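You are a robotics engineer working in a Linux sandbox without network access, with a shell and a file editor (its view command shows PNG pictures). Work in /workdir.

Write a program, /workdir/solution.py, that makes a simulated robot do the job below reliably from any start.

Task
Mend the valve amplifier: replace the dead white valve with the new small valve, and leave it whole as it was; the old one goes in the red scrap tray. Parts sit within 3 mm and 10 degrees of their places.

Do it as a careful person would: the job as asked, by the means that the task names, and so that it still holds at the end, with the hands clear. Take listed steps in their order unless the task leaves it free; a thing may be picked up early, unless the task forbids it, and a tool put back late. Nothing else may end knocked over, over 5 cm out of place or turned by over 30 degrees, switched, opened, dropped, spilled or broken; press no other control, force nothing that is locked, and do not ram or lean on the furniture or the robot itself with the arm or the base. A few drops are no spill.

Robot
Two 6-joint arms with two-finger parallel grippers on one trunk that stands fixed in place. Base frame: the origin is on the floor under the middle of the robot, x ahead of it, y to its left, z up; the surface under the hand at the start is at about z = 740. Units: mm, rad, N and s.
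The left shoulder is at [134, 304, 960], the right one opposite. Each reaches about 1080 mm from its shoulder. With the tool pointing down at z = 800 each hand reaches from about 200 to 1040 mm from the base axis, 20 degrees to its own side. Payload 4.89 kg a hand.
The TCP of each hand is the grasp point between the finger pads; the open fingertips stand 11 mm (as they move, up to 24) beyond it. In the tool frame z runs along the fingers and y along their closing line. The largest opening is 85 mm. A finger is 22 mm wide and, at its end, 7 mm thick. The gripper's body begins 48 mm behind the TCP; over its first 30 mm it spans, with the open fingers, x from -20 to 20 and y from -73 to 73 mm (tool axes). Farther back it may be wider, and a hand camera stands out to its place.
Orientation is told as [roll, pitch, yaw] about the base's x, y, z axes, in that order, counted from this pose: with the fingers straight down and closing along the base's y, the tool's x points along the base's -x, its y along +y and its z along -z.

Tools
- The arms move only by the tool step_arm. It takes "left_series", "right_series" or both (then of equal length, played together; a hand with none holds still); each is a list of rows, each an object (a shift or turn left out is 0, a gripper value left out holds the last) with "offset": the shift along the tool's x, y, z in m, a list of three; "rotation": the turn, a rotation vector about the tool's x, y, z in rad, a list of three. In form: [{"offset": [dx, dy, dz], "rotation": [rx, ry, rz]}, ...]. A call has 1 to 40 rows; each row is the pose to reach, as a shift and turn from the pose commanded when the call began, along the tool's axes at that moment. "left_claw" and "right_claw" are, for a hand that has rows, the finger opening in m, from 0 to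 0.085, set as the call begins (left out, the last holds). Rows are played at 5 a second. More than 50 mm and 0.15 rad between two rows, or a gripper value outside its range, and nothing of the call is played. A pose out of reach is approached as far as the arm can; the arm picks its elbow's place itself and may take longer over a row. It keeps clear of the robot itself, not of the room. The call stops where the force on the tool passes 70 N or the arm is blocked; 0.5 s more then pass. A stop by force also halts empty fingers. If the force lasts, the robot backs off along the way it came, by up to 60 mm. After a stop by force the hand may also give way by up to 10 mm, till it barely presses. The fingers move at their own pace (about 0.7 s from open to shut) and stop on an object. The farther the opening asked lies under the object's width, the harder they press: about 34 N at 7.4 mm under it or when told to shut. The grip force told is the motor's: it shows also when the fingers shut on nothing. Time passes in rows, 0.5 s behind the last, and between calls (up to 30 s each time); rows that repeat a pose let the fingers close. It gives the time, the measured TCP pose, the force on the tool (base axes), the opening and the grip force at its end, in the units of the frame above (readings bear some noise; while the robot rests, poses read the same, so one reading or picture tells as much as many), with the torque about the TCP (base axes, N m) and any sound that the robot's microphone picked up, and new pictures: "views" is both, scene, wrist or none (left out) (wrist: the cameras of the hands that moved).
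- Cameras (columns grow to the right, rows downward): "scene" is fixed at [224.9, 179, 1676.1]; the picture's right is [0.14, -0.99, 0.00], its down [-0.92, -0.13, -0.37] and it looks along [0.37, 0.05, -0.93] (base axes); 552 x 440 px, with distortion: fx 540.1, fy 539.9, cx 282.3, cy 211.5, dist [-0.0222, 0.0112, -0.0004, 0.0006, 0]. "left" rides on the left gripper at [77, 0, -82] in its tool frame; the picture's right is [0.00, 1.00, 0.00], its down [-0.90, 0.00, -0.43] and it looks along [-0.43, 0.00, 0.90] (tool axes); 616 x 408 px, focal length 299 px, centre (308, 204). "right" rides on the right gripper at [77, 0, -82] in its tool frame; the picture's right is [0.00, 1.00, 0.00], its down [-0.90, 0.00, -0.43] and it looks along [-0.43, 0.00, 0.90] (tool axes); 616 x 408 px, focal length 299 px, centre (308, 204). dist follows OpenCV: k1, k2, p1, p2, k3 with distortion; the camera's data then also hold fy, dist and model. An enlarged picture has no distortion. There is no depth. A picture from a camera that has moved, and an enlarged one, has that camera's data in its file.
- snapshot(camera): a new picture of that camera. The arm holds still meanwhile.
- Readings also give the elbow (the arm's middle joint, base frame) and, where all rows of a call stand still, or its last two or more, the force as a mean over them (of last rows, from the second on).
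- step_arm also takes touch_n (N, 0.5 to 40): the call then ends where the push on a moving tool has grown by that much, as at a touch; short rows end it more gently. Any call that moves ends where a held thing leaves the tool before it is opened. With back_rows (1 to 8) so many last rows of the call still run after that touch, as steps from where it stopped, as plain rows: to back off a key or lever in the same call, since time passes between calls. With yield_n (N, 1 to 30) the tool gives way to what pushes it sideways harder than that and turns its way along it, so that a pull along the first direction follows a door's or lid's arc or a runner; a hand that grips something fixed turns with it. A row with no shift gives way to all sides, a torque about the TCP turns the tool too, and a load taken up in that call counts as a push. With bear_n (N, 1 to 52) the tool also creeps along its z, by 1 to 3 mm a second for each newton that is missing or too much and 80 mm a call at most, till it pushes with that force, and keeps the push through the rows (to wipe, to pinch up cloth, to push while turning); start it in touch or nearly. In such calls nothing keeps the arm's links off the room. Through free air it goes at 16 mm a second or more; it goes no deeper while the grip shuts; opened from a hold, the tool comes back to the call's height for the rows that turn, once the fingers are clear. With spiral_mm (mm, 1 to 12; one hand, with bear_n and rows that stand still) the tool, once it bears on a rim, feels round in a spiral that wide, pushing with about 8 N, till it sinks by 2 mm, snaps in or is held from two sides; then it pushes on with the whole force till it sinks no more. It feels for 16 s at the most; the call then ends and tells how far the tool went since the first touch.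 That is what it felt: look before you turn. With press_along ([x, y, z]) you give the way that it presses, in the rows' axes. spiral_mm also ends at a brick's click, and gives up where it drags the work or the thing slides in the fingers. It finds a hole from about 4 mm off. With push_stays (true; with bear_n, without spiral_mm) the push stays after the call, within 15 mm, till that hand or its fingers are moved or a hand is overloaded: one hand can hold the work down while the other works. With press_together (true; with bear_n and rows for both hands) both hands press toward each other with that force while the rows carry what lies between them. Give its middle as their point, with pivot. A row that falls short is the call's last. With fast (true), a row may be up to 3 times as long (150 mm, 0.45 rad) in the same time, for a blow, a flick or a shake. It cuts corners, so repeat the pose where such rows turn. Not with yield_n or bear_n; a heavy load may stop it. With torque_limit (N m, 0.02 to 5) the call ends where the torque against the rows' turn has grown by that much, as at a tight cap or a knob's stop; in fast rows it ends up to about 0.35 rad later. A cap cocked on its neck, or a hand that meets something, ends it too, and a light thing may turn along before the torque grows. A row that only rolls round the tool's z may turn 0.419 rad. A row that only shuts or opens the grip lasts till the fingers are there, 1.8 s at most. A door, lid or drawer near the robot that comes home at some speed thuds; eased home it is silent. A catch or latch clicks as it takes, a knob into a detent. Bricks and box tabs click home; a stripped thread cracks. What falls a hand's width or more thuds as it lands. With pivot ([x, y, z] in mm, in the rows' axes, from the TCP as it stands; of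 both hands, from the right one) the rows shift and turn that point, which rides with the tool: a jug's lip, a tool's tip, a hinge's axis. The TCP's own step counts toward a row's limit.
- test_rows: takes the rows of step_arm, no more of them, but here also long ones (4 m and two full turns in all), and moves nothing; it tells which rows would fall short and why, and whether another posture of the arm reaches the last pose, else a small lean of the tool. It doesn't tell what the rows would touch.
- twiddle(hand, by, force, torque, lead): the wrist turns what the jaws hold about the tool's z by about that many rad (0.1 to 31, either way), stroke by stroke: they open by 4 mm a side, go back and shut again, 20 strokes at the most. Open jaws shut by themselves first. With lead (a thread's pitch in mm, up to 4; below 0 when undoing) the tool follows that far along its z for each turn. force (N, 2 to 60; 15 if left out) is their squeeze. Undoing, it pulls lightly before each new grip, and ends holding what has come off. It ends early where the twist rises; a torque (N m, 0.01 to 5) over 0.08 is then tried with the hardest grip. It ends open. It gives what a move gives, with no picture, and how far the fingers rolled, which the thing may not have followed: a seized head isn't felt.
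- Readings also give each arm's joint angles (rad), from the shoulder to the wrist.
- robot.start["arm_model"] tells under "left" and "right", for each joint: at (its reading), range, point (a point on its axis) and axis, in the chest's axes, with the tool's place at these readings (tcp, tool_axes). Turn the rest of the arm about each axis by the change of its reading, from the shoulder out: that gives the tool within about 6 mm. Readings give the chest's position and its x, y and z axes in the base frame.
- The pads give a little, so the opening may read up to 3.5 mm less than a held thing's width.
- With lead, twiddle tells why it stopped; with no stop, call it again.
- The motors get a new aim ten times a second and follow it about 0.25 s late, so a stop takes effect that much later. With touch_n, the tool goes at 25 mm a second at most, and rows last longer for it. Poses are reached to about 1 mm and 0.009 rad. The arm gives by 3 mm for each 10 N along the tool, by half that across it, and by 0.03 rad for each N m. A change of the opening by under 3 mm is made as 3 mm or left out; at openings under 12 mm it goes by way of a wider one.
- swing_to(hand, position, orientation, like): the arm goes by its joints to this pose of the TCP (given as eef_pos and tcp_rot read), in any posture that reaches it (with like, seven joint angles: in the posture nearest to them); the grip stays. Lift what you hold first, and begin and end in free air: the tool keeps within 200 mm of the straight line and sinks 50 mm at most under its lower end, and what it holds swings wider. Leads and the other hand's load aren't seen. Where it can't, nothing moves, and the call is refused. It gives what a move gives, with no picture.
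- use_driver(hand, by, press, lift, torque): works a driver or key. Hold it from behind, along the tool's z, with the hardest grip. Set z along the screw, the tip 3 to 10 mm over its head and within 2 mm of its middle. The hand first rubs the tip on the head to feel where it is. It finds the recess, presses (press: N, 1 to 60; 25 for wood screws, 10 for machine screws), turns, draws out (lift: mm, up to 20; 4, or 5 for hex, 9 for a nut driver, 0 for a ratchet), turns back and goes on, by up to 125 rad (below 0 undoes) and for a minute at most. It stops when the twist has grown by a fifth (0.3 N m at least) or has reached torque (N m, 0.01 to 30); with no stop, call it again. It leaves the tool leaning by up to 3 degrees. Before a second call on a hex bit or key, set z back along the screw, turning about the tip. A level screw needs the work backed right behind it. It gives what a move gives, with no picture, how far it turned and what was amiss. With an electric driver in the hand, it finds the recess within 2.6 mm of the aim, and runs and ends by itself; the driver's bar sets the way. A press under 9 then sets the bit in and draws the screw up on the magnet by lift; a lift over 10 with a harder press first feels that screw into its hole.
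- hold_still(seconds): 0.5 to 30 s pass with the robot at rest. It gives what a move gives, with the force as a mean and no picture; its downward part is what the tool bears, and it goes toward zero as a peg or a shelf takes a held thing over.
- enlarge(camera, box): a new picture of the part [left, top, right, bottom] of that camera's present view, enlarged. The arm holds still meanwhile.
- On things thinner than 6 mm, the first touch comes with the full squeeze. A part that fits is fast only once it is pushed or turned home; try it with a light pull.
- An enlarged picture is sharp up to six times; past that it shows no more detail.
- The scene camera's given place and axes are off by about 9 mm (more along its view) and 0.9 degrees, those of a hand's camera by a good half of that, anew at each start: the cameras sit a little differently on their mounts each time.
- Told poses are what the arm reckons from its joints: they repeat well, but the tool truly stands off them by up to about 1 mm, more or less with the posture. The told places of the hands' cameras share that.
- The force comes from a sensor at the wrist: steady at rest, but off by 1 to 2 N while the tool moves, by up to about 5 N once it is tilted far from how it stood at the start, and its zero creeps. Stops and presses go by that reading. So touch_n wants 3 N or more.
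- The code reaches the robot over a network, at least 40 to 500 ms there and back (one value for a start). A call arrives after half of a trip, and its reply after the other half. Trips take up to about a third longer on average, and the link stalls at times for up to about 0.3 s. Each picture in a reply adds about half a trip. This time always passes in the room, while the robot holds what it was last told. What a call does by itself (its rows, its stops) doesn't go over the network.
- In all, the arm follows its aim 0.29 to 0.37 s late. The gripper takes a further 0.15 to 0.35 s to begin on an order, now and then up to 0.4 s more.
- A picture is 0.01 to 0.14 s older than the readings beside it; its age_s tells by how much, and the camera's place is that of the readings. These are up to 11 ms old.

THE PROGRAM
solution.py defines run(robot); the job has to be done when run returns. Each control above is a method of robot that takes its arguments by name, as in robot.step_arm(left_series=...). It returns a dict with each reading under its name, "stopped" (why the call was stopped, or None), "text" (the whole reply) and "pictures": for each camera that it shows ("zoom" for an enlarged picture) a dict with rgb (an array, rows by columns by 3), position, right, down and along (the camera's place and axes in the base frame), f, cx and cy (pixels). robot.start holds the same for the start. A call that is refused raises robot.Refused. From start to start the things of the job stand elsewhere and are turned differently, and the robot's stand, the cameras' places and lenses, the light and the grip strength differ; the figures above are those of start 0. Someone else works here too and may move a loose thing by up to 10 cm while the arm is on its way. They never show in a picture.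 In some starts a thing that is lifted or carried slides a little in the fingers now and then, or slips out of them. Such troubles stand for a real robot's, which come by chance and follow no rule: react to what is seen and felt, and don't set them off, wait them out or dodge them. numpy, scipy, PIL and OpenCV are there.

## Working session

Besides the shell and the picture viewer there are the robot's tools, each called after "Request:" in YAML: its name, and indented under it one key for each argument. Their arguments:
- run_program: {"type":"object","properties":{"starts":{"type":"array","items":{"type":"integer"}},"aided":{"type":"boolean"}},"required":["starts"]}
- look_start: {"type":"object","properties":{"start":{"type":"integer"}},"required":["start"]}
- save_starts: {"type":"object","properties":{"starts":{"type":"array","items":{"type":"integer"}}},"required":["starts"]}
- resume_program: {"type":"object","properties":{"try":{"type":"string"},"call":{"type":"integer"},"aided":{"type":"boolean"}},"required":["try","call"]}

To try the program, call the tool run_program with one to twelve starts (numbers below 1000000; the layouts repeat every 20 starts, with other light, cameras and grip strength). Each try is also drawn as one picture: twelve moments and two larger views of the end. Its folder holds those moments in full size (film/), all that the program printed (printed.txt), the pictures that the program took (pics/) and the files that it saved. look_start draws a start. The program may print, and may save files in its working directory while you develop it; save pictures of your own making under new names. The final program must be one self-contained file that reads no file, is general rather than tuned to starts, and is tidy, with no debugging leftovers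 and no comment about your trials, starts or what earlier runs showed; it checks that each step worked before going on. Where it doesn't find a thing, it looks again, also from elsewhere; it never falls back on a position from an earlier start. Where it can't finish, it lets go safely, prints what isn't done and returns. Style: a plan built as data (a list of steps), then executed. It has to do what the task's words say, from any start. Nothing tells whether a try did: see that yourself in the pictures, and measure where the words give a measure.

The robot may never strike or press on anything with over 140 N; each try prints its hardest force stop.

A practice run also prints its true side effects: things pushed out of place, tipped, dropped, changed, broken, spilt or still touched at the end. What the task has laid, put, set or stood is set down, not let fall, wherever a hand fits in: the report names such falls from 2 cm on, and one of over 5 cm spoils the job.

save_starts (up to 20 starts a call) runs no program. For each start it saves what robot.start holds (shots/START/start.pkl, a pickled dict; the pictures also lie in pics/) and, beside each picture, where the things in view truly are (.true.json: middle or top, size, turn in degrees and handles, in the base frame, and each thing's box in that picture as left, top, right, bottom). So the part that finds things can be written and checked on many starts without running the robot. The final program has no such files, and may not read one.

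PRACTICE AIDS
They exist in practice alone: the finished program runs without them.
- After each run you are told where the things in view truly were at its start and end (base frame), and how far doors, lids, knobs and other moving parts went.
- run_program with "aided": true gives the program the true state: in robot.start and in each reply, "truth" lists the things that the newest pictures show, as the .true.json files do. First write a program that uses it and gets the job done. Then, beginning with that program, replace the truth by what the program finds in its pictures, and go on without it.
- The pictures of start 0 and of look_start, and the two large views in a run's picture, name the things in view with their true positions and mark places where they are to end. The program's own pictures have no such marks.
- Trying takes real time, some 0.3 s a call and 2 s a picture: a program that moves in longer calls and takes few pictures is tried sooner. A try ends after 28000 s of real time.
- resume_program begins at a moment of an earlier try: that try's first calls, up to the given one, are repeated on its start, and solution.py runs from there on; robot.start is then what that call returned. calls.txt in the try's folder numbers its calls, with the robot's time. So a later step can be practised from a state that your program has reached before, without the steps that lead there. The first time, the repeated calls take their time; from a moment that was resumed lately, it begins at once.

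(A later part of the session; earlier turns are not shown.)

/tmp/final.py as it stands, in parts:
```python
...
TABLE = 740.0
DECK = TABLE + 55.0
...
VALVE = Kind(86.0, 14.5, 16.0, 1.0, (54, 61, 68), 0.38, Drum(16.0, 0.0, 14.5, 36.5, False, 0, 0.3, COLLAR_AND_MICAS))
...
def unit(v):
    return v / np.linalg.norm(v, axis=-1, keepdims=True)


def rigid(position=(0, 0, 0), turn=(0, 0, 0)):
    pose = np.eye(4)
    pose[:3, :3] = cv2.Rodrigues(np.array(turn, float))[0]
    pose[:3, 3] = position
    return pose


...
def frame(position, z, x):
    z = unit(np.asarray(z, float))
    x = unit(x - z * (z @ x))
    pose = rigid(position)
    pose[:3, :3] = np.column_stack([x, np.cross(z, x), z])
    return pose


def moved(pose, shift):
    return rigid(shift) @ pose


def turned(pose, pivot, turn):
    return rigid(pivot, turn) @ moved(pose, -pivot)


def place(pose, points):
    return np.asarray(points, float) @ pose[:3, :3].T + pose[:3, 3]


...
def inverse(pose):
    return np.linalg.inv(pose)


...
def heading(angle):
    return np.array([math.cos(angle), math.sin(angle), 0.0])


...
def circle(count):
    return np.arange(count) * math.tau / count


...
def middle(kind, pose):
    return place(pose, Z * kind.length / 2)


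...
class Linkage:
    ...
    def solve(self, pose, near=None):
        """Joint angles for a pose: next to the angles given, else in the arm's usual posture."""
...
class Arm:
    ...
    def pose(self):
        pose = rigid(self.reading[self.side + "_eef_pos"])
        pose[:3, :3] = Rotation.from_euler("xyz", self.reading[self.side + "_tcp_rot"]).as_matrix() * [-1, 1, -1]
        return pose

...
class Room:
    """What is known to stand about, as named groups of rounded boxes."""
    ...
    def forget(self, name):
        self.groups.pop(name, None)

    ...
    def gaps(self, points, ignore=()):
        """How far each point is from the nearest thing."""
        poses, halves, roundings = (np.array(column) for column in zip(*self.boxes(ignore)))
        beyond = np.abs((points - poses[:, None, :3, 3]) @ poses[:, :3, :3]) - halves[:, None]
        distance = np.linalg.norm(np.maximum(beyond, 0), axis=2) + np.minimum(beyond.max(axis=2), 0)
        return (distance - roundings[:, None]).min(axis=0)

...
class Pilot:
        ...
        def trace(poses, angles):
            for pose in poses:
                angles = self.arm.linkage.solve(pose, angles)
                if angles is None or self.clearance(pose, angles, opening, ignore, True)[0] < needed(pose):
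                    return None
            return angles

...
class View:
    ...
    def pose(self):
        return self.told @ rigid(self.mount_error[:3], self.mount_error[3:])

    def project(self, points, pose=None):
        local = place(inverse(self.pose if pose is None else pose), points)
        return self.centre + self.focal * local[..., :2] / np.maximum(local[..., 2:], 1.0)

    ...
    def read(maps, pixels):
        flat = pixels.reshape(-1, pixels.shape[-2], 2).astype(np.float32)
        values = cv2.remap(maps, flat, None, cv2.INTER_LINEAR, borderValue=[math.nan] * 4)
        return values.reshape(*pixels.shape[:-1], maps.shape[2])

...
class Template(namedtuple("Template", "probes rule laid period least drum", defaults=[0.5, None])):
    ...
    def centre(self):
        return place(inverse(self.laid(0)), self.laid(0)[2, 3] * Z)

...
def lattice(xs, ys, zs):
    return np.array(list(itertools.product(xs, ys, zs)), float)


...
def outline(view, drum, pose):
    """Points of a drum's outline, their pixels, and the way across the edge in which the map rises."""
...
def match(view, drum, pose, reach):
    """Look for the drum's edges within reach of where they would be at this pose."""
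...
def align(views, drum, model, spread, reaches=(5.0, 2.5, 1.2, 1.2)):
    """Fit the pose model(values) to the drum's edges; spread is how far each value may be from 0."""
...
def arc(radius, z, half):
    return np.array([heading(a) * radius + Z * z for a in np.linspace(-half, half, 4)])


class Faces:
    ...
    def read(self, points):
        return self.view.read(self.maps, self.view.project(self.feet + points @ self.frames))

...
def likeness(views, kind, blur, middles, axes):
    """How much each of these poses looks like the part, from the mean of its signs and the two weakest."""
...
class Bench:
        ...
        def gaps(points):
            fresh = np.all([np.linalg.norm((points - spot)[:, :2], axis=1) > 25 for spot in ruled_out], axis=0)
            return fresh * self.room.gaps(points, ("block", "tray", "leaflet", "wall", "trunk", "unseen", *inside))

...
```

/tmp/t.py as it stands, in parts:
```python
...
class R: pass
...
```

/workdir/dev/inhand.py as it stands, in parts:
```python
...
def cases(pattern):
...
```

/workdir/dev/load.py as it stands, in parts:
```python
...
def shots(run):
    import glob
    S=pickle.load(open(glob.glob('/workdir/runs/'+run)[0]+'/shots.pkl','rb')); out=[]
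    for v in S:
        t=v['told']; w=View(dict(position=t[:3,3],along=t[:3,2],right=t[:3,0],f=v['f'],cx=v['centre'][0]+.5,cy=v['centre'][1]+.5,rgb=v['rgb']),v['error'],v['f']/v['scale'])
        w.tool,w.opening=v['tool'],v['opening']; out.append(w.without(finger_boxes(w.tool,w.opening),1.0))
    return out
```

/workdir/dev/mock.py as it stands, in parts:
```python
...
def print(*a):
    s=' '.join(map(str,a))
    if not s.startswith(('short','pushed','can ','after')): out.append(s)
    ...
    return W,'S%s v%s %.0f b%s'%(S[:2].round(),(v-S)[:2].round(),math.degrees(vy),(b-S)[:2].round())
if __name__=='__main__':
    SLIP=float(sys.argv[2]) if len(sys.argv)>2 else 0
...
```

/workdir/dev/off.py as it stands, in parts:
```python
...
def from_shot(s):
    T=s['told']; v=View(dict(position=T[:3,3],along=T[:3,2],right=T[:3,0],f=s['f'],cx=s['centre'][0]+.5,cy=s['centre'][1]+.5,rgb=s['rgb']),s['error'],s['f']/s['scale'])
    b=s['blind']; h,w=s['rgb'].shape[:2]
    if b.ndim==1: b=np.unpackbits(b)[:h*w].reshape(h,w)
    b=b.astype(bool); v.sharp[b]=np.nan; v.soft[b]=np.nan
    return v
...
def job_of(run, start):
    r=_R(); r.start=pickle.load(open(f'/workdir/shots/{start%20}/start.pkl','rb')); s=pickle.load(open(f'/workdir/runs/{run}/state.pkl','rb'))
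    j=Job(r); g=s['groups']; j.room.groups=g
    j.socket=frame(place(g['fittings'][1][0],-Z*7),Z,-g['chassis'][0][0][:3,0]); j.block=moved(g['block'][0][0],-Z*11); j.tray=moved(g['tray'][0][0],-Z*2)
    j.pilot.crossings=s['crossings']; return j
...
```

View /workdir/pics/m.png

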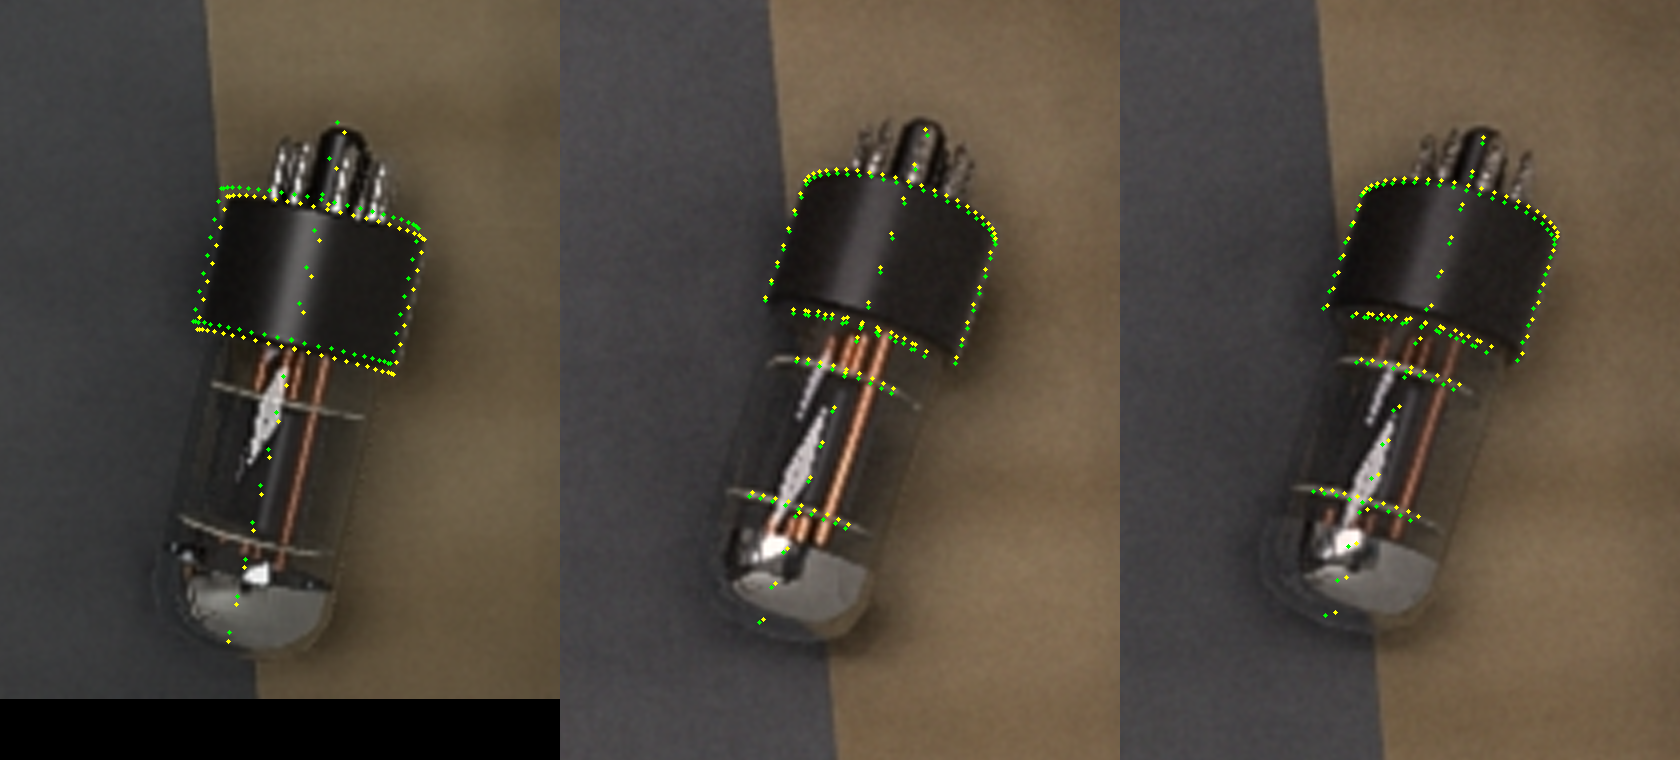

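```bash
cd /workdir; for r in runs/*; do [ -f $r/shots.pkl ] && echo -n "$(basename $r):$(grep -c 'truth new' $r/log.txt) "; done; echo; du -sh runs; df -h /workdir /tmp | tail -2; python - <<'EOF'
import pickle
C=pickle.load(open('/tmp/cases.pkl','rb'))
print(len(C)); 
for c in C: print(c['id'],c['part'],c['truth'],len(c['S']),c['aim'].round())
EOF
cat dev/x_collect.py | head -60
```

```text
012_start0:1 013_start0:17 014_start0:12 015_start1:8 015_start15:15 015_start3:13 015_start4:7 015_start5:1 015_start8:11 016_start1:23 016_start15:20 016_start18:22 016_start4:45 016_start5:20 016_start8:18 017_start13:20 017_start14:14 018_start20:13 018_start23:14 018_start26:24 018_start27:14 018_start30:12 018_start31:20 018_start36:13 019_start42:21 019_start44:21 019_start45:21 019_start49:19 019_start51:19 019_start52:14 019_start57:13 019_start59:16 024_start200:40 024_start201:35 024_start202:39 024_start203:24 024_start205:1 024_start210:12 025_start204:1 025_start206:10 025_start207:47 025_start208:1 025_start209:1 025_start211:1 026_start212:1 026_start213:5 026_start214:7 026_start215:2 026_start216:15 026_start217:23 027_start212:15 027_start214:24 027_start215:115 027_start216:1 028_start218:23 028_start219:19 028_start220:20 028_start221:33 028_start222:23 028_start223:19 029_start214:23 029_start224:24 029_start226:20 029_start227:1 030_start226:1 030_start227:1 030_start239:1 031_start228:17 031_start229:44 031_start230:23 031_start231:46 031_start232:1 031_start233:19 032_start229:17 032_start233:12 033_start234:15 033_start235:19 033_start236:14 033_start237:12 033_start238:21 033_start240:30 033_start244:19 033_start245:1 033_start246:19 033_start247:1 
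7.3G	runs
/dev/vda        252G  9.2G   72G  12% /
/dev/vda        252G  9.2G   72G  12% /
32
212.0 dead valve ([656.0, 465.0, 778.0], 0.0, 93) 4 [655. 467. 778.]
212.1 dead valve ([788.0, 546.0, 756.0], 2.0, 92) 4 [804. 536. 756.]
212.2 can ([650.0, 188.0, 825.0], 163.0, 77) 4 [653. 182. 825.]
212.3 can ([649.0, 203.0, 824.0], 156.0, 79) 4 [653. 211. 824.]
213.0 dead valve ([622.0, -95.0, 756.0], 131.0, 92) 4 [640. -93. 756.]
213.1 dead valve ([605.0, -92.0, 756.0], -89.0, 92) 4 [ 609. -104.  756.]
213.2 dead valve ([570.0, -1.0, 773.0], -59.0, 117) 4 [563.  -9. 773.]
213.3 dead valve ([577.0, -6.0, 769.0], -46.0, 109) 4 [572. -20. 769.]
213.4 new valve ([1018.0, -83.0, 756.0], 145.0, 92) 4 [1019.  -74.  756.]
213.5 can ([631.0, 430.0, 782.0], 65.0, 90) 4 [651. 445. 782.]
214.0 dead valve ([692.0, -152.0, 756.0], 137.0, 92) 4 [ 700. -141.  756.]
214.1 dead valve ([575.0, 221.0, 756.0], -134.0, 92) 4 [576. 220. 756.]
214.2 dead valve ([670.0, -16.0, 756.0], 78.0, 92) 4 [662. -34. 756.]
214.4 can ([591.0, -2.0, 760.0], -122.0, 90) 4 [572.   9. 760.]
215.0 dead valve ([649.0, 144.0, 811.0], 29.0, 92) 4 [642. 161. 811.]
215.1 dead valve ([366.0, 286.0, 756.0], 177.0, 92) 4 [355. 300. 756.]
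215.2 dead valve ([574.0, -45.0, 776.0], -141.0, 124) 4 [563. -60. 776.]
215.3 dead valve ([569.0, 456.0, 768.0], 123.0, 62) 4 [562. 472. 768.]
215.4 can ([334.0, 42.0, 761.0], -177.0, 90) 4 [321.  34. 761.]
216.0 dead valve ([569.0, 382.0, 756.0], -162.0, 92) 4 [570. 372. 756.]
216.1 dead valve ([657.0, -71.0, 760.0], -54.0, 92) 4 [656. -76. 760.]
216.2 dead valve ([567.0, 456.0, 756.0], -40.0, 92) 4 [575. 462. 756.]
216.3 dead valve ([667.0, 426.0, 778.0], -34.0, 92) 4 [659. 409. 778.]
216.4 new valve ([673.0, 48.0, 811.0], -53.0, 92) 4 [681.  51. 811.]
216.5 new valve ([616.0, -71.0, 760.0], 58.0, 92) 4 [602. -81. 760.]
216.6 new valve ([614.0, -16.0, 756.0], 90.0, 92) 4 [616.  -1. 756.]
217.0 dead valve ([873.0, 369.0, 756.0], -10.0, 92) 4 [873. 368. 756.]
217.1 new valve ([578.0, 124.0, 756.0], -7.0, 92) 4 [598. 123. 756.]
217.2 new valve ([781.0, -169.0, 756.0], 61.0, 92) 4 [ 773. -183.  756.]
217.3 new valve ([841.0, 372.0, 768.0], -45.0, 63) 4 [852. 377. 768.]
217.4 new valve ([731.0, 187.0, 811.0], -121.0, 92) 4 [745. 192. 811.]
217.5 new valve ([853.0, -14.0, 756.0], -79.0, 92) 4 [867. -20. 756.]


# ---- development only: drop parts in awkward places, photograph them, pick them up by the truth
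import random as _random
_rng = _random.Random(); _cases = []
_NAMES = {"can": "blue shielding can", "dead valve": "dead white valve", "new valve": "new small valve"}
def _true_poses(part):
    c, yaw, tilt = _truth[_NAMES[part.name]]; t = math.radians(tilt); out = []
    for way in (0, math.pi):
        axis = heading(math.radians(yaw + 90) + way) * math.sin(t) + Z * math.cos(t)
        out.append(frame(np.array(c) - axis * part.kind.length / 2, axis, Z if abs(axis[2]) < 0.99 else -X))
    return out
def _photograph(job, part):
    job.arm.robot.snapshot(camera="scene")
    c = np.array(_truth[_NAMES[part.name]][0]); aim = c + [_rng.uniform(-20, 20), _rng.uniform(-20, 20), 0]; views = []
    job.room.put_part("unseen", part.kind, _true_poses(part)[0])
    for yaw, pitch, dist in ((0, 0.35, 400), (0, 0.35, 240), (1.2, -0.15, 240), (-1.2, -0.15, 240)):
        with contextlib.suppress(NoRoom):
            job.eyes.visit(aim, dist, yaw, pitch); views.append(job.eyes.shoot(aim, 105 if dist < 300 else math.inf))
    job.room.forget("unseen")
    _cases.append(dict(part=part.name, truth=_truth[_NAMES[part.name]], aim=aim, shots=[v.n for v in views], groups=dict(job.room.groups), socket=job.socket, block=job.block, tray=job.tray))
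    _pk.dump(_cases, open("cases.pkl", "wb")); _pk.dump(_shots, open("shots.pkl", "wb"))
    poses = _true_poses(part)
    return max(poses, key=lambda p: sum(align(v, part.kind.drum, sliding(p), (2, 2, 2)).score for v in views[1:]))
def _grab(job, part, pose):
    job.note(part, "lying", pose)
    rolls, any_lean = degrees(0, 8, -8, 16, -16), degrees(0, 12, -12, 24, -24, 36, -36, 46, -46)
    for grips, wider in ((side_grips(part.kind, any_lean, rolls), 0), (side_grips(part.kind, any_lean, rolls[:3], degrees(15, -15, 25, -25)), 10),
                         (side_grips(part.kind, any_lean, rolls, degrees(0, 10, -10)), -9),
                         ([(c, spin(a) @ g) for a in circle(12) for c, g in side_grips(part.kind, any_lean)], 0)):
        with contextlib.suppress(NoRoom):
            grip = job.approach(part, grips, 40, None, wider); break
    else:
        raise NoRoom("no room at the " + part.name)
    _say("pre-grasp sight %.2f" % job.sight(part, pose, (3, 3, 3))[0])
    job.grasp(part, grip, 40)
def _drop(job, part):
    for _ in range(12):
        kind = _rng.choice(["block", "block", "tray", "tray", "deck", "knobs", "side"]); a = _rng.uniform(0, math.tau)
        at = {"block": job.block[:3, 3] + heading(a) * _rng.uniform(15, 40) + Z * 25, "tray": place(job.tray, heading(a) * [70, 50, 0]) + Z * 34,
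              "deck": job.near(_rng.uniform(-40, 20), _rng.uniform(-110, 70), DECK + 16), "knobs": job.near(_rng.uniform(-85, -50), _rng.uniform(-100, 200), DECK),
              "side": job.near(_rng.uniform(-30, 60), _rng.choice([-135, 245]), DECK)}[kind]
        options = []
        for yaw in circle(12):
            tool = attitude(yaw); held = tool @ inverse(job.grip)
            low = part.kind.length / 2 * abs(held[2, 2]) + part.kind.girth
            options.append(Option(_rng.random(), [moved(tool, at + Z * (low + _rng.uniform(10, 30)) - middle(part.kind, held))]))
        with contextlib.suppress(NoRoom):
            job.pilot.reach(options, None, (), part.gape); break
    _say("INJECT", part.name, kind)
    job.lose(part, ""); job.arm.fingers(part.gape); job.arm.line(moved(job.arm.aim, Z * 50), rest=8)
def _play_about(job):
    job.take_by_side(job.old, job.beds())
    for part, n in ((job.old, 4), (job.new, 5), (job.can, 3)):
        try:
            if part is job.new: job.find(part); _grab(job, part, part.pose)
            if part is job.can: job.take_by_side(part, job.rests(part))
            for i in range(n):
                _drop(job, part)
                for k in range(2):
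```

```bash
mkdir -p /tmp/ds && cd /workdir && cat > dev/valveset.py <<'EOF'
"""collect pictures of valves that lie about, with their true poses"""
exec(open('/workdir/dev/off.py').read())
import re,sys
NAMES={'new small valve':'new valve','dead white valve':'dead valve','blue shielding can':'can'}
def timeline(run):
    ev=[]
    for l in open(f'/workdir/runs/{run}/log.txt'):
        m=re.match(r'\[ *(\d+) +[\d.]+\] +(.*)',l)
        if not m: continue
        c,t=int(m[1]),m[2]
        m=re.match(r'truth (.*) (\[.*\]) (\S+) (\S+)',t)
        if m and m[1] in NAMES: ev.append((c,'truth',NAMES[m[1]],(tuple(eval(m[2])),float(m[3]),float(m[4]))))
        m=re.match(r'held (.*) in tool',t)
        if m: ev.append((c,'held',m[1],True))
        m=re.match(r'note (can|dead valve|new valve) ',t)
        if m: ev.append((c,'held',m[1],False))
        m=re.match(r'hunt (\[.*?\])',t)
        if m: ev.append((c,'hunt',tuple(eval(m[1])),None))
    return ev
def edgescore(v,poses):
    out=[]
    for p in poses:
        pts,_,n=outline(v,VALVE.drum,p); sh=lattice(*[(-1.5,0,1.5)]*2,[0])
        px=v.project(place(p,pts)+sh[:,None]); g=0.9*v.scale*n
        r=(v.read(v.soft,px+g)-v.read(v.soft,px-g))[...,0]
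        out.append(np.nan_to_num(np.clip(r/0.3,-.3,1),nan=0.2).mean(axis=1).max())
    return np.array(out)
def build(run):
    S=pickle.load(open(f'/workdir/runs/{run}/shots.pkl','rb')); ev=timeline(run)
    groups=pickle.load(open(f'/workdir/runs/{run}/state.pkl','rb'))['groups'] if os.path.exists(f'/workdir/runs/{run}/state.pkl') else None
    hunts=[e[2] for e in ev if e[1]=='hunt']; hunted={n for h in hunts for n in h}
    states={}; recs={}
    for n,s in enumerate(S):
        if 'blind' not in s: return
        truth={}; held={}
        for c,k,a,b in ev:
            if k=='truth' and c<=s['call']: truth[a]=b
            if k=='held' and c<s['call']: held[a]=b
        if any(held.values()) or (n>2 and n not in hunted and s['f']/s['scale']<200): continue
        v=from_shot(s); recs[n]=dict(truth=truth,seen={})
        for name in ('new valve','dead valve'):
            if name not in truth: continue
            c,yaw,tilt=truth[name]
            if tilt<20: continue
            px=v.project(np.array([c]))[0]
            if np.all(px>10) and np.all(px<np.array(s['rgb'].shape[1::-1])-10): states.setdefault((name,truth[name]),[]).append((n,v))
    for (name,(c,yaw,tilt)),vs in states.items():
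        vs=vs[:12]; t=math.radians(tilt); axes=np.array([heading(a)*math.sin(t)+Z*math.cos(t) for a in circle(72)]); c=np.array(c)
        poses=[frame(c-a*43,a,Z) for a in axes]
        sc=sum(edgescore(v,poses)+likeness([v],VALVE,1.5,np.tile(c,(72,1)),axes) for n,v in vs); p=poses[sc.argmax()]
        for n,v in states[(name,(tuple(c),yaw,tilt))]:
            g=align([v],VALVE.drum,lambda u:moved(turned(p,place(p,Z*25),Z*u[2]),u*[1,1,0]),(2,2,.03),(5.,2.5,1.2) if n<3 else (2.5,1.2,1.2))
            vis=np.isfinite(v.read(v.sharp,v.project(place(g.pose,lattice([0],[0],range(2,86,6))))[None])[...,0]).mean()
            recs[n]['seen'][name]=(g.pose if g.score>.4 else p,g.score,vis)
    for n in recs: recs[n]['shot']={k:S[n][k] for k in ('rgb','told','error','f','centre','scale','blind')}
    pickle.dump(dict(recs=recs,hunts=hunts,groups=groups),open(f'/tmp/ds/{run}.pkl','wb'))
    print(run,len(recs),sum(len(r['seen']) for r in recs.values()),flush=True)
if __name__=='__main__':
    runs=[os.path.basename(os.path.dirname(f)) for f in sorted(glob.glob('/workdir/runs/0[123]*/shots.pkl'))]
    for run in runs[int(sys.argv[1])::2]:
        if not os.path.exists(f'/tmp/ds/{run}.pkl'):
            try: build(run)
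            except Exception as e: print(run,'ERR',repr(e))
EOF
(python dev/valveset.py 0 > /tmp/v0.txt 2>&1 &) ; python dev/valveset.py 1 > /tmp/v1.txt 2>&1; sleep 20; cat /tmp/v0.txt /tmp/v1.txt | sort | tr '\n' ';'; du -sh /tmp/ds
```

```text
012_start0 5 2;013_start0 7 4;014_start0 9 5;015_start1 9 6;015_start15 14 12;015_start3 9 4;015_start4 20 4;015_start5 12 9;015_start8 10 5;016_start1 13 7;016_start15 12 7;016_start18 11 8;016_start4 14 5;016_start5 11 7;016_start8 10 5;017_start13 16 9;017_start14 13 7;018_start20 11 7;018_start23 11 7;018_start26 12 7;018_start27 11 7;018_start30 11 6;018_start31 12 7;018_start36 11 7;019_start42 12 7;019_start44 12 7;019_start45 14 9;019_start49 13 8;019_start51 12 8;019_start52 13 9;019_start57 11 6;019_start59 15 9;024_start200 22 19;024_start201 18 12;024_start202 24 17;024_start203 23 13;024_start205 321 45;024_start210 29 19;025_start204 7 3;025_start206 306 249;025_start207 13 10;025_start208 32 35;025_start209 40 23;025_start211 36 27;026_start212 21 19;026_start213 29 23;026_start214 21 21;026_start215 25 27;026_start216 35 44;026_start217 33 40;027_start212 57 54;027_start214 55 57;027_start215 108 109;027_start216 32 31;028_start218 31 27;028_start219 30 20;028_start220 24 20;028_start221 24 20;028_start222 27 19;028_start223 24 20;029_start214 44 40;029_start224 40 39;029_start226 248 175;029_start227 86 39;030_start226 25 23;030_start227 28 27;030_start239 46 41;031_start228 60 28;031_start229 37 28;031_start230 41 24;031_start231 45 36;031_start232 68 45;031_start233 60 58;032_start229 38 35;032_start233 38 36;033_start234 23 17;033_start235 25 21;033_start236 21 18;033_start237 23 17;033_start238 28 26;033_start240 27 23;033_start244 26 19;033_start246 27 22;2.2G	/tmp/ds
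```

```bash
cd /workdir; sleep 30; cat /tmp/v0.txt /tmp/v1.txt | grep "245\|247\|ERR"; cat > /tmp/t22.py <<'EOF'
exec(open('/workdir/dev/off.py').read())
import random
random.seed(1)
P=[]
for f in sorted(glob.glob('/tmp/ds/*.pkl')):
    D=pickle.load(open(f,'rb')); run=os.path.basename(f)[:-4]
    per={}
    for n,r in D['recs'].items():
        for name,(p,sc,vis) in r['seen'].items():
            if vis>.85: per.setdefault((name,tuple(np.round(middle(VALVE,p)/15))),[]).append((n,name,p,sc))
    for k,l in per.items():
        random.shuffle(l)
        for n,name,p,sc in l[:8]:
            s=D['recs'][n]['shot']; T=s['told']@rigid(s['error'][:3],s['error'][3:])
            eye=T[:3,3]-p[:3,3]; ac=unit(np.cross(p[:3,2],eye))
            pts=p[:3,3]+np.arange(-10,96)[:,None,None]*p[:3,2]+np.arange(-26,27)[None,:,None]*ac
            loc=place(inverse(T),pts); px=(s['centre']+s['f']*loc[...,:2]/loc[...,2:]).astype(np.float32)
            P.append((run,n,name,sc,s['f']/s['scale'],cv2.remap(s['rgb'],px,None,cv2.INTER_LINEAR)))
pickle.dump(P,open('/tmp/crops.pkl','wb')); print(len(P),np.histogram([p[3] for p in P],np.arange(0,1.05,.1))[0])
def sheet(L,name):
    L=[cv2.putText(p[5].copy(),'%.1f'%p[3],(0,10),0,.35,(255,255,0)) for p in L[:34*9]]; L+= [L[0]*0]*(-len(L)%34)
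    cv2.imwrite(name,np.vstack([np.hstack(L[i:i+34]) for i in range(0,len(L),34)])[...,::-1])
random.shuffle(P); sheet(sorted(P[:306],key=lambda p:p[3]),'/workdir/pics/m.png')
EOF
python /tmp/t22.py
```

```text
033_start245 177 24
033_start247 191 109
1393 [  5  13  45  94 160 204 238 304 296  34]
```

View /workdir/pics/m.png

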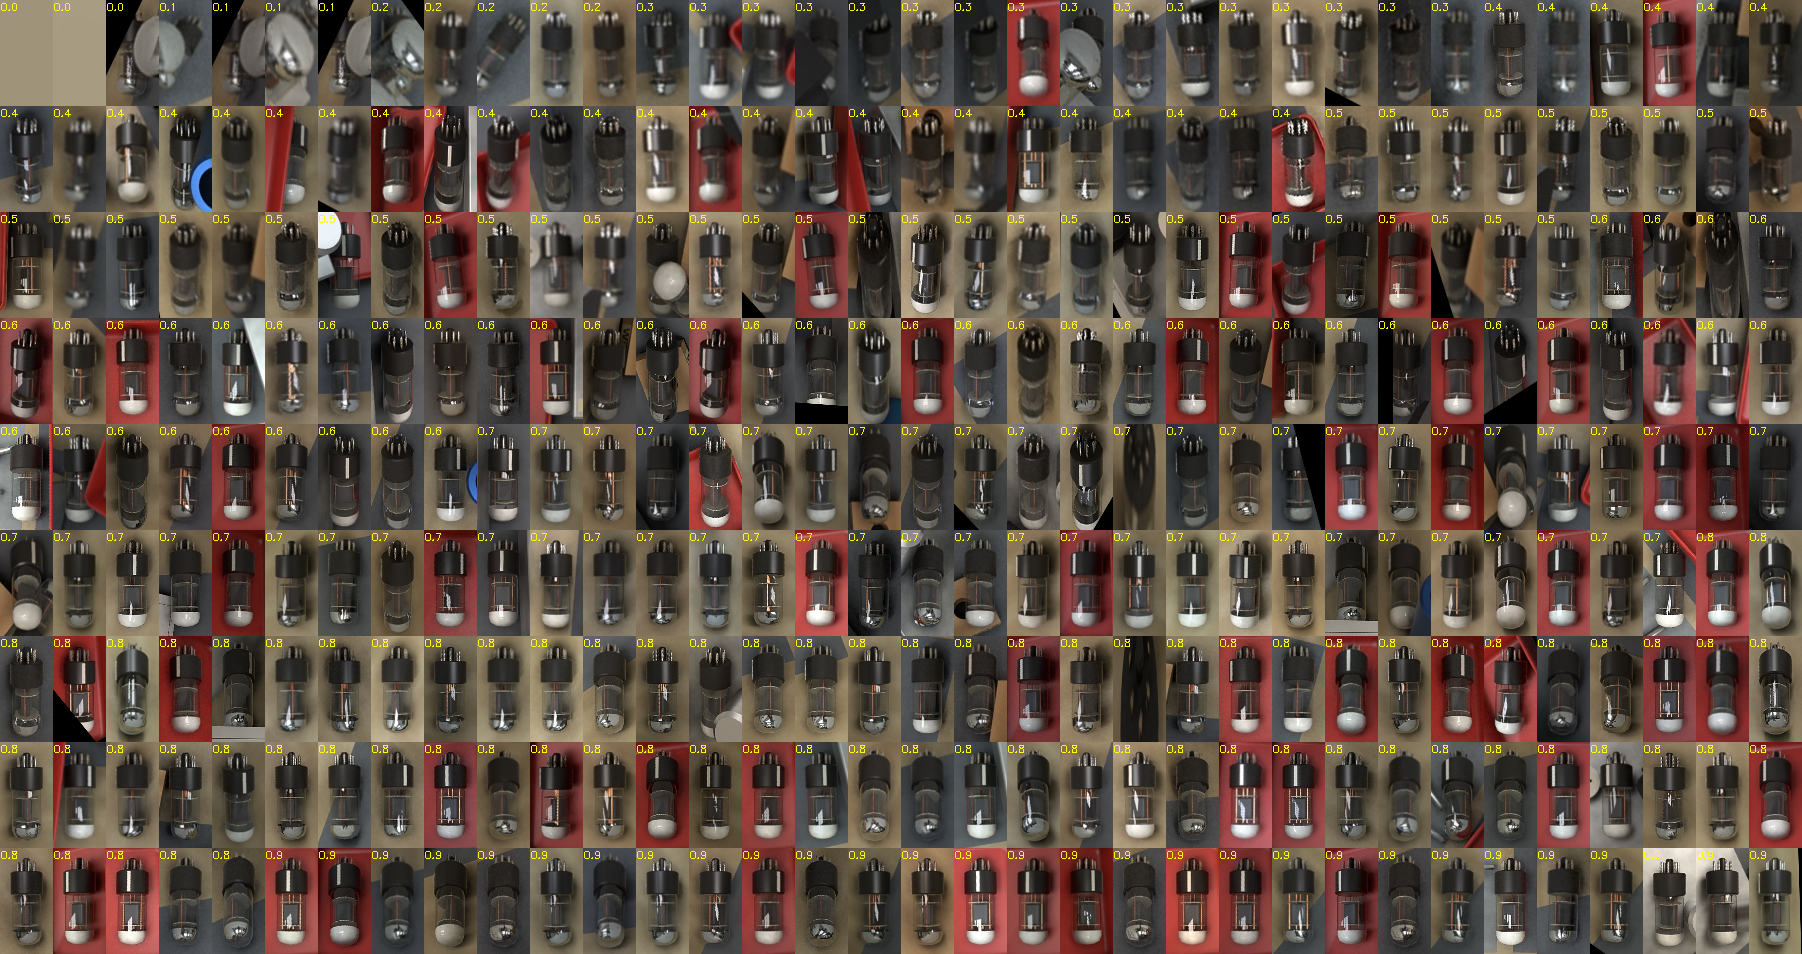

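```bash
cd /workdir; cat > dev/valvefit.py <<'EOF'
"""choose and weigh the signs of a valve"""
exec(open('/workdir/dev/off.py').read())
import sys,random,time
from multiprocessing import Pool
def relief5(view,blur):
    c=view.__dict__.setdefault('_c',{})
    if blur not in c:
        down,right=np.nan_to_num(np.gradient(view.sharp[...,0]))*np.float32(view.scale)
        soft=cv2.GaussianBlur(view.sharp[...,:2],(0,0),0.5*blur*view.scale)
        T=[cv2.GaussianBlur(i,(0,0),blur*view.scale) for i in (right**2,2*right*down,down**2)]
        c[blur]=(np.dstack([soft,*T])+0*view.sharp[...,:1]).astype(np.float32)
    return c[blur]
class F2(Faces):
    def __init__(s,view,blur,feet,axes):
        s.view,s.maps,s.gap,s.feet=view,relief5(view,blur),1.2*blur,feet[:,None]
        eye=view.pose[:3,3]-feet; across=unit(np.cross(axes,eye))
        s.frames,s.eye_height=np.stack([np.cross(across,axes),across,axes],axis=1),np.sum(eye*axes,1)
        r,d=unit(view.project(feet+70*axes)-view.project(feet+10*axes)).T
        s.al=np.column_stack([d*d,-r*d,r*r])[:,None].astype(np.float32); s.ac=np.column_stack([r*r,r*d,d*d])[:,None].astype(np.float32)
def front(r,z): return arc(r,z,0.7)
def flank(r,z): return lattice([0],(-r,r),(z-2,z+2))
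ST=[(-8,0),(1,3),(7,8),(14.5,16),(20,16),(26,16),(31,16),(36.5,16),(40.5,12),(44.3,12.1),(50,10),(56,10),(61,10),(66.6,12.1),(72.5,13),(78,10),(83,6),(87,0),(94,0)]
CELLS=[('front',r,z) for z,r in ST if r>3]+[('flank',4,z) for z,r in ST if r<=3]+[('flank',y,z) for y,z in ((9,7),(16,4),(16,19),(16,25),(16,32),(12,25),(14.5,42),(14.5,55),(14.5,68),(10,55),(13,78),(24,7),(24,25),(23,45),(23,62),(22,80))]
PTS=[(front if k=='front' else flank)(r,z) for k,r,z in CELLS]
KINDS=('shade','warm','along3','along8','across3','across8','way')
NAMES=[(c,k) for c in CELLS for k in KINDS]+[('rim',i) for i in range(4)]+[('base','warm')]
BASE=arc(16,25,1.1)
def feats(view,blur,mids,axes,use=None):
    f=F2(view,blur,mids-axes*43,axes); base=f.read(BASE); bs=np.sort(base[...,0],axis=1)[:,1:2]; bw=base[...,1].mean(axis=1,keepdims=True)
    out=[]; cache={}; rims=None
    for i in (range(len(NAMES)) if use is None else use):
        c,k=NAMES[i]
        if c=='rim':
            rims=rims or f.rims(VALVE.drum); x=np.clip(rims[k],-1,1)
        elif c=='base': x=np.tanh(np.abs(base[...,1])/0.3)*-2+1
        else:
            if c not in cache: cache[c]=f.read(PTS[i//len(KINDS)])
            v=cache[c]
            if k=='shade': x=np.tanh((v[...,0]-bs)/0.6)
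            elif k=='warm': x=np.tanh(np.abs(v[...,1]-bw)/0.3)*2-1
            elif k=='way':
                a,b=np.sum(v[...,2:]*f.al,2),np.sum(v[...,2:]*f.ac,2); x=(a-b)/(a+b+0.03**2)
            else:
                e=np.sum(v[...,2:]*(f.al if k[1]=='l' else f.ac),2); s=(0.01*int(k[-1]))**2; x=(e-s)/(e+s)
        out.append(np.nan_to_num(x).mean(axis=1))
    return np.column_stack(out).astype(np.float32)
def room_of(D,leaflet=False):
    room=Room()
    for k in ('chassis','fittings','pedals')+(('leaflet',) if leaflet else ()):
        if k in D['groups']: room.groups[k]=D['groups'][k]
    room.forget('trunk'); return room
def off(view,pose,mids,axes):
    """image distance in mm of base and dome from the true ones"""
    t=view.project(place(pose,np.outer((25,78),Z))); q=view.project(mids[:,None]+axes[:,None]*np.array([-18,35])[:,None])
    return np.linalg.norm(q-t,axis=2).max(axis=1)/view.scale
def centre_of(view):
    ray=view.pose[:3,:3]@np.r_[(np.array(view.rgb.shape[1::-1])/2-view.centre)/view.focal,1]; e=view.pose[:3,3]
    return e+ray*(756-e[2])/ray[2]
LEVELS=((4.0,0,0,0),(3.0,800,20,5.0),(2.5,400,25,3.5),(2.0,150,25,2.5),(1.4,60,30,1.5),(1.0,30,40,1.0),(1.0,10,50,0.5))
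def hunt2(score,centre,reach,gaps,seed=0,rounds=None,trace=None):
    def rated(blur,m,a):
        g=gaps(m); keep=(10<g)&(g<42+25*np.abs(a[:,2]))
        return np.column_stack([score(blur,m[keep],a[keep]),m[keep],a[keep]]) if keep.any() else np.zeros((0,7))
    dice,low=np.random.default_rng(seed),np.r_[centre[:2]-reach,TABLE+12]; pool=[]
    for i in range(rounds or 4+int(np.prod(reach)/1200)):
        flat=i%2
        pool.append(rated(4.0,dice.uniform(low,np.r_[centre[:2]+reach,TABLE+22 if flat else DECK+85],(25000-15000*flat,3)),unit(dice.normal(size=(25000-15000*flat,3))*[1,1,0.05 if flat else 0.55])))
    pool=np.vstack(pool)
    for blur,best,brood,step in LEVELS[1:]:
        if not len(pool): return None
        if trace is not None: trace.append(pool[np.argsort(-pool[:,0])[:best]])
        pool=np.repeat(pool[np.argsort(-pool[:,0])[:best]],brood,axis=0)
        noise=dice.normal(0,step,(len(pool),6))*(np.arange(len(pool))%brood>0)[:,None]
        pool=rated(blur,pool[:,1:4]+noise[:,:3],unit(pool[:,4:]+noise[:,3:]/35))
    if trace is not None: trace.append(pool[np.argsort(-pool[:,0])[:10]])
    return pool[pool[:,0].argmax()]
def scorer(views,model):
    if model is None: return lambda b,m,a: likeness(views,VALVE,b,m,a)
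    use,wc,wf=model
    def score(b,m,a):
        w=wc if b>2.2 else wf
        return np.mean([feats(v,b,m,a,use)@w[1:]+w[0] for v in views],axis=0)
    return score
def good(rec): return [(nm,p) for nm,(p,sc,vis) in rec['seen'].items() if vis>.85 and sc>.28]
def positives(f):
    D=pickle.load(open(f,'rb')); rng=np.random.default_rng(1); per={}; out={'c':[],'f':[]}
    for n,r in D['recs'].items():
        for nm,p in good(r): per.setdefault((nm,tuple(np.round(middle(VALVE,p)/15))),[]).append((n,p,nm))
    for l in per.values():
        for i in rng.permutation(len(l))[:8]:
            n,p,nm=l[i]; v=from_shot(D['recs'][n]['shot'])
            if v.scale<1 or abs(unit(v.pose[:3,3]-middle(VALVE,p))@p[:3,2])>.8: continue
            for key,blur,j,k in (('c',4.0,2.0,4),('c',3.0,1.5,3),('f',1.0,.3,4),('f',1.4,.6,2),('f',2.0,.9,1)):
                k*=2 if nm=='new valve' else 1
                out[key].append(feats(v,blur,middle(VALVE,p)+rng.normal(0,j,(k,3)),unit(p[:3,2]+rng.normal(0,j/30,(k,3)))))
    return {k:np.vstack(x) if x else np.zeros((0,len(NAMES)),np.float32) for k,x in out.items()}
def negatives(job):
    f,model,seed,count=job; D=pickle.load(open(f,'rb')); rng=np.random.default_rng(seed); out={'c':[],'f':[]}
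    if not D['groups']: D['groups']={}
    room=room_of(D); ns=[n for n in D['recs'] if n>2]
    for n in rng.permutation(ns)[:count+len(ns)//25]:
        r=D['recs'][n]; v=from_shot(r['shot']); real=[np.array(t[0]) for k,t in r['truth'].items() if k!='can']
        if v.scale<1 or 'chassis' not in D['groups']: continue
        sc=scorer([v],model); T=[p for p,_,_ in r['seen'].values()]
        stand=[np.array(t[0]) for k,t in r['truth'].items() if k!='can' and (t[2]<20 or k not in r['seen'])]
        def score(b,m,a):
            bad=np.zeros(len(m),bool)
            for p in T: bad|=off(v,p,m,a)<12
            for c in stand: bad|=(np.linalg.norm(v.project(m)-v.project(c[None]),axis=1)<15*v.scale)
            return sc(b,m,a)-100*bad
        tr=[]
        if hunt2(score,centre_of(v),np.array([100,140]),room.gaps,seed,4,tr) is None: continue
        for key,blur,pool,k in (('c',4.0,tr[0][:200],12),('c',3.0,tr[1],8),('f',2.0,tr[3],4),('f',1.4,tr[4],3),('f',1.0,tr[-1],2)):
            pool=pool[rng.permutation(len(pool))[:k]]; pool=pool[pool[:,0]>-50]
            if len(pool): out[key].append(feats(v,blur,pool[:,1:4],pool[:,4:]))
    return {k:np.vstack(x) if x else np.zeros((0,len(NAMES)),np.float32) for k,x in out.items()}
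def logit(P,N,use,w=None,iters=12,l2=3e-4):
    X_=np.vstack([P[:,use],N[:,use]]); X_=np.column_stack([np.ones(len(X_),np.float32),X_]); y=np.r_[np.ones(len(P)),np.zeros(len(N))]; s=np.r_[np.full(len(P),.5/len(P)),np.full(len(N),.5/len(N))]
    w=np.zeros(X_.shape[1]) if w is None else w; R=l2*np.eye(len(w)); R[0,0]=1e-7
    for _ in range(iters):
        p=1/(1+np.exp(-np.clip(X_@w,-30,30))); H=(X_.T*(s*p*(1-p)))@X_+R; d=np.linalg.solve(H,X_.T@(s*(p-y))+R@w); w=w-d
        if np.abs(d).max()<.02: break
    z=X_@w; p=1/(1+np.exp(-np.clip(z,-30,30)))
    return w,float(s@np.logaddexp(0,-z*(2*y-1))+.5*w@R@w),(X_,y,s,p,R)
def gains(P,N,use,l2=3e-4):
    w,loss,(X_,y,s,p,R)=logit(P,N,use); A=np.vstack([P,N]); h=(s*p*(1-p)).astype(np.float32)
    B=(X_.T*h)@A; H=(X_.T*h)@X_+R
    return (A.T@(s*(p-y)).astype(np.float32))**2/((A*A).T@h+l2-np.sum(B*np.linalg.solve(H,B),0))/2,loss
def select(P,N,count,allowed):
    use=[]
    def total(u): return sum(logit(P[k],N[k],u)[1] for k in 'cf')
    def add():
        g=sum(gains(P[k],N[k],use)[0] for k in 'cf')*allowed; g[use]=0; use.append(int(g.argmax()))
    while len(use)<count+6: add()
    while len(use)>count: use.remove(min(use,key=lambda i:total([j for j in use if j!=i])))
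    use.sort(); fits=[logit(P[k],N[k],use) for k in 'cf']
    print('loss',[round(f[1],4) for f in fits],flush=True)
    return use,fits[0][0],fits[1][0]
def merge(L): return {k:np.vstack([x[k] for x in L]) for k in 'cf'}
def show(model):
    print('bias',model[1][0].round(1),model[2][0].round(1))
    for i,a,b in zip(model[0],model[1][1:],model[2][1:]): print('  ',NAMES[i],'%.1f %.1f'%(a,b))
FILES=sorted(glob.glob('/tmp/ds/*.pkl'))
if __name__=='__main__':
    with Pool(2) as pool:
        t=time.time(); P=merge(pool.map(positives,FILES,1)); print('pos',len(P['c']),len(P['f']),time.time()-t,flush=True)
        model,Ns=None,[]
        for it in range(5):
            Ns+=pool.map(negatives,[(f,model,it,3) for f in FILES],1); N=merge(Ns); print('neg',len(N['c']),len(N['f']),time.time()-t,flush=True)
            model=select(P,N,20,np.ones(len(NAMES))); pickle.dump((P,N,model),open('/tmp/fit.pkl','wb'))
        show(model)
EOF
timeout 3000 python dev/valvefit.py > /tmp/fit.txt 2>&1; cat /tmp/fit.txt
```

```text
Still running in the background as job /tmp/bash_jobs.1000/662026b0f3b6 (pid 16654).
```

```bash
cat /tmp/fit.txt; free -m; ps aux | grep valvefit | head -4
```

```text
pos 11410 11410 135.70546317100525
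neg 6400 2880 362.05128383636475
loss [0.034, 0.0366]
neg 12640 5688 616.464540719986
loss [0.048, 0.0571]
neg 19020 8559 897.714349269867
loss [0.0655, 0.0716]
               total        used        free      shared  buff/cache   available
Mem:            3984        1054        1457          13        1704        2930
Swap:              0           0           0
agent    16657  0.0  0.0   7696  3240 ?        S    20:19   0:00 timeout 3000 python dev/valvefit.py
```

```bash
cd /workdir; cat runs/033_start236/printed.txt | tail -5; grep -n "stopped\|PRINT" runs/033_start236/log.txt | cut -c1-220; echo; grep -n -B14 "held awk" runs/033_start238/log.txt | cut -c1-200; echo;  grep -n -B30 "held awk" runs/033_start240/log.txt | cut -c1-200 | head -70
```

```text
The valve is replaced.
88:[ 39  89.5]   arm 21 {'touch_n': 5} [474.9, 160.5, 807.8] [-0.002, -0.003, 0.0] F [0.2, -0.2, 0.4] o 40.4 stopped in row 14 (left hand): the force on the tool changed by as much as was asked; the commanded pose now li
134:[ 59 143.4]   arm 24 {'touch_n': 5} [621.6, -77.2, 770.5] [0.001, 0.733, -3.059] F [0.8, -0.6, 1.7] o 28.8 stopped in row 16 (left hand): the force on the tool changed by as much as was asked; the commanded pose now 
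198:[ 88 220.1]   arm 21 {'touch_n': 5} [663.1, 399.1, 817.9] [0.0, -0.962, 0.005] F [1.4, -0.9, 1.7] o 28.3 stopped in row 13 (left hand): the force on the tool changed by as much as was asked; the commanded pose now li
258:[113 282.3]   arm 12 {'touch_n': 5} [624.6, 114.7, 859.2] [-0.004, 0.004, 0.438] F [-0.3, 0.3, 0.5] o 28.8 stopped in row 10 (left hand): the force on the tool changed by as much as was asked; the commanded pose now 
303:[133 325.4]   arm 11 {'touch_n': 5} [625.1, 115.2, 863.4] [0.003, -0.002, -0.002] F [0.0, 0.3, 0.4] o 40.4 stopped in row 9 (left hand): the force on the tool changed by as much as was asked; the commanded pose now l
333:[147 361.5] PRINT The valve is replaced.

128-[ 55 112.6]  held dead valve in tool [-54.6   0.1  60.6] z[ 73   0 -68] x[-68   0 -73]
129-[ 56 121.8]   arm 28 {} [356.0, 305.4, 818.9] [-0.002, -0.752, 1.052] F [-1.0, -0.6, 0.6] o 28.7  
130-[ 56 121.8]    truth dead white valve [366.0, 323.0, 810.0] 150.0 100
131-[ 56 121.8]  reach cost 2.81 [356.3 306.3 819.6] z[ 34  59 -73] x[-37 -63 -68] cpu 1.9
132-[ 57 121.8]   align 23 0.84 [395.1 373.3 811.8] z[-50 -87   0] x[  0   1 100]
133-[ 57 121.8]  held dead valve in tool [-52.4  -0.2  58.7] z[ 73   0 -69] x[-69   0 -73]
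134-[ 58 123.8]   arm 2 {} [357.3, 308.0, 819.2] [0.0, -0.752, 1.052] F [-1.4, -1.0, 0.4] o 28.7  
135-[ 58 123.8]    truth dead white valve [367.0, 326.0, 810.0] 150.0 100
136-[ 59 127.4]   arm 26 {'touch_n': 5} [357.4, 308.6, 769.3] [-0.002, -0.761, 1.045] F [-0.7, -0.9, 1.5] o 28.7 stopped in row 15 (left hand): the force on the tool changed by as much as was asked; t
137-[ 59 127.4]    truth dead white valve [367.0, 326.0, 761.0] 150.0 101
138-[ 60 129.2]   arm 3 {'left_claw': 0.042} [357.3, 308.6, 769.3] [-0.004, -0.761, 1.045] F [-0.7, -0.5, 1.0] o 42.9  
139-[ 60 129.2]    truth dead white valve [371.0, 325.0, 756.0] 152.0 92
140-[ 60 129.2]  note dead valve lying mid [375.4 339.6 757.6] z[-50. -87.   0.]
141-[ 61 131.3]   arm 7 {} [338.2, 276.2, 809.1] [-0.002, -0.761, 1.045] F [-0.8, -0.7, 0.7] o 42.9  
142:[ 61 131.3] PRINT lay the dead valve in the red tray: the part was held awkwardly

203-[ 94 213.8]   align 35 0.73 [446.6 432.8 757.1] z[-51 -86  -1] x[ -1  -1 100]
204-[ 94 213.8]  note new valve lying mid [424.7 395.7 756.5] z[-51. -86.  -1.]
205-[ 95 222.1]   arm 18 {'left_claw': 0.048} [399.1, 353.5, 813.7] [0.009, 0.591, -2.096] F [2.9, -1.5, -0.9] o 48.0  
206-[ 95 222.1]  reach cost 0.52 [399.7 353.4 813.4] z[ 28  48 -83] x[42 72 56] cpu 0.3
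207-[ 96 222.1]   align 38 0.92 [446.  432.6 757.8] z[-51 -86  -1] x[ -1  -1 100]
208-[ 96 222.1]   align 38 0.92 [445.8 432.2 759. ] z[-51 -86  -1] x[ -1  -1 100]
209-[ 97 223.7]   arm 2 {} [403.9, 360.9, 801.0] [0.002, 0.586, -2.099] F [1.9, -1.7, -1.5] o 48.0  
210-[ 98 226.2]   arm 8 {'touch_n': 10} [415.9, 379.8, 767.5] [0.0, 0.587, -2.107] F [2.1, -2.0, -1.1] o 48.0  
211-[ 99 228.2]   arm 3 {'left_claw': 0.019} [415.9, 379.8, 767.5] [0.002, 0.587, -2.108] F [2.1, -1.8, -0.9] o 28.4  
212-[ 99 228.2]    truth new small valve [425.0, 395.0, 756.0] -42.0 92
213-[ 99 228.2]  held new valve in tool [45.2 -0.  42.5] z[-84   0 -54] x[ 54   0 -84]
214-[100 228.2]   align 39 0.89 [446.2 432.4 757.5] z[-51 -86  -2] x[ -1  -1 100]
215-[100 228.2]  held new valve in tool [45. -1. 42.] z[-84   0 -54] x[ 54   0 -84]
216-[101 231.2]   arm 9 {} [415.0, 379.8, 807.3] [0.0, 0.587, -2.108] F [1.7, -2.1, -2.3] o 28.4  
217-[101 231.2]    truth new small valve [424.0, 395.0, 796.0] -42.0 92
218-[102 231.2]   align 40 0.95 [445.7 432.8 798.1] z[-51 -86  -5] x[ -3  -5 100]
219-[102 231.2]  held new valve in tool [45.9 -0.7 41.6] z[-86   0 -51] x[ 51   0 -86]
220-[103 234.7]   arm 3 {} [416.6, 379.4, 823.5] [0.0, 0.536, -2.091] F [1.8, -1.5, -1.7] o 28.4  
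221-[103 234.7]    truth new small valve [425.0, 394.0, 811.0] -26.0 89
222-[103 234.7]  reach cost 0.74 [416.4 379.6 823.4] z[ 25  44 -86] x[43 75 51] cpu 1.0
223-[104 234.7]   align 41 0.92 [446.  432.3 811.2] z[-50 -87   1] x[  0   0 100]
224-[104 234.7]  held new valve in tool [45.7 -0.8 41.5] z[-86   0 -52] x[ 52   0 -86]
225-[105 236.6]   arm 2 {} [416.6, 379.5, 823.4] [0.002, 0.548, -2.089] F [1.4, -2.1, -1.6] o 28.4  
226-[105 236.6]    truth new small valve [425.0, 395.0, 811.0] -30.0 90
227-[106 241.2]   arm 26 {'touch_n': 5} [417.0, 379.7, 768.4] [0.002, 0.548, -2.098] F [1.3, -1.3, -0.9] o 28.4 stopped in row 19 (left hand): the force on the tool changed by as much as was asked; th
228-[106 241.2]    truth new small valve [426.0, 395.0, 756.0] -30.0 90
229-[107 243.0]   arm 3 {'left_claw': 0.042} [417.1, 379.7, 768.4] [0.002, 0.548, -2.098] F [1.3, -1.2, -1.2] o 42.4  
230-[107 243.0]    truth new small valve [425.0, 394.0, 756.0] -41.0 92
231-[107 243.0]  note new valve lying mid [424.6 395.3 756. ] z[-50. -87.   0.]
232-[108 245.2]   arm 7 {} [401.6, 355.2, 815.2] [0.002, 0.548, -2.098] F [2.5, -1.8, -1.4] o 42.4  
233:[108 245.2] PRINT stand the new valve in its block: the part was held awkwardly
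```

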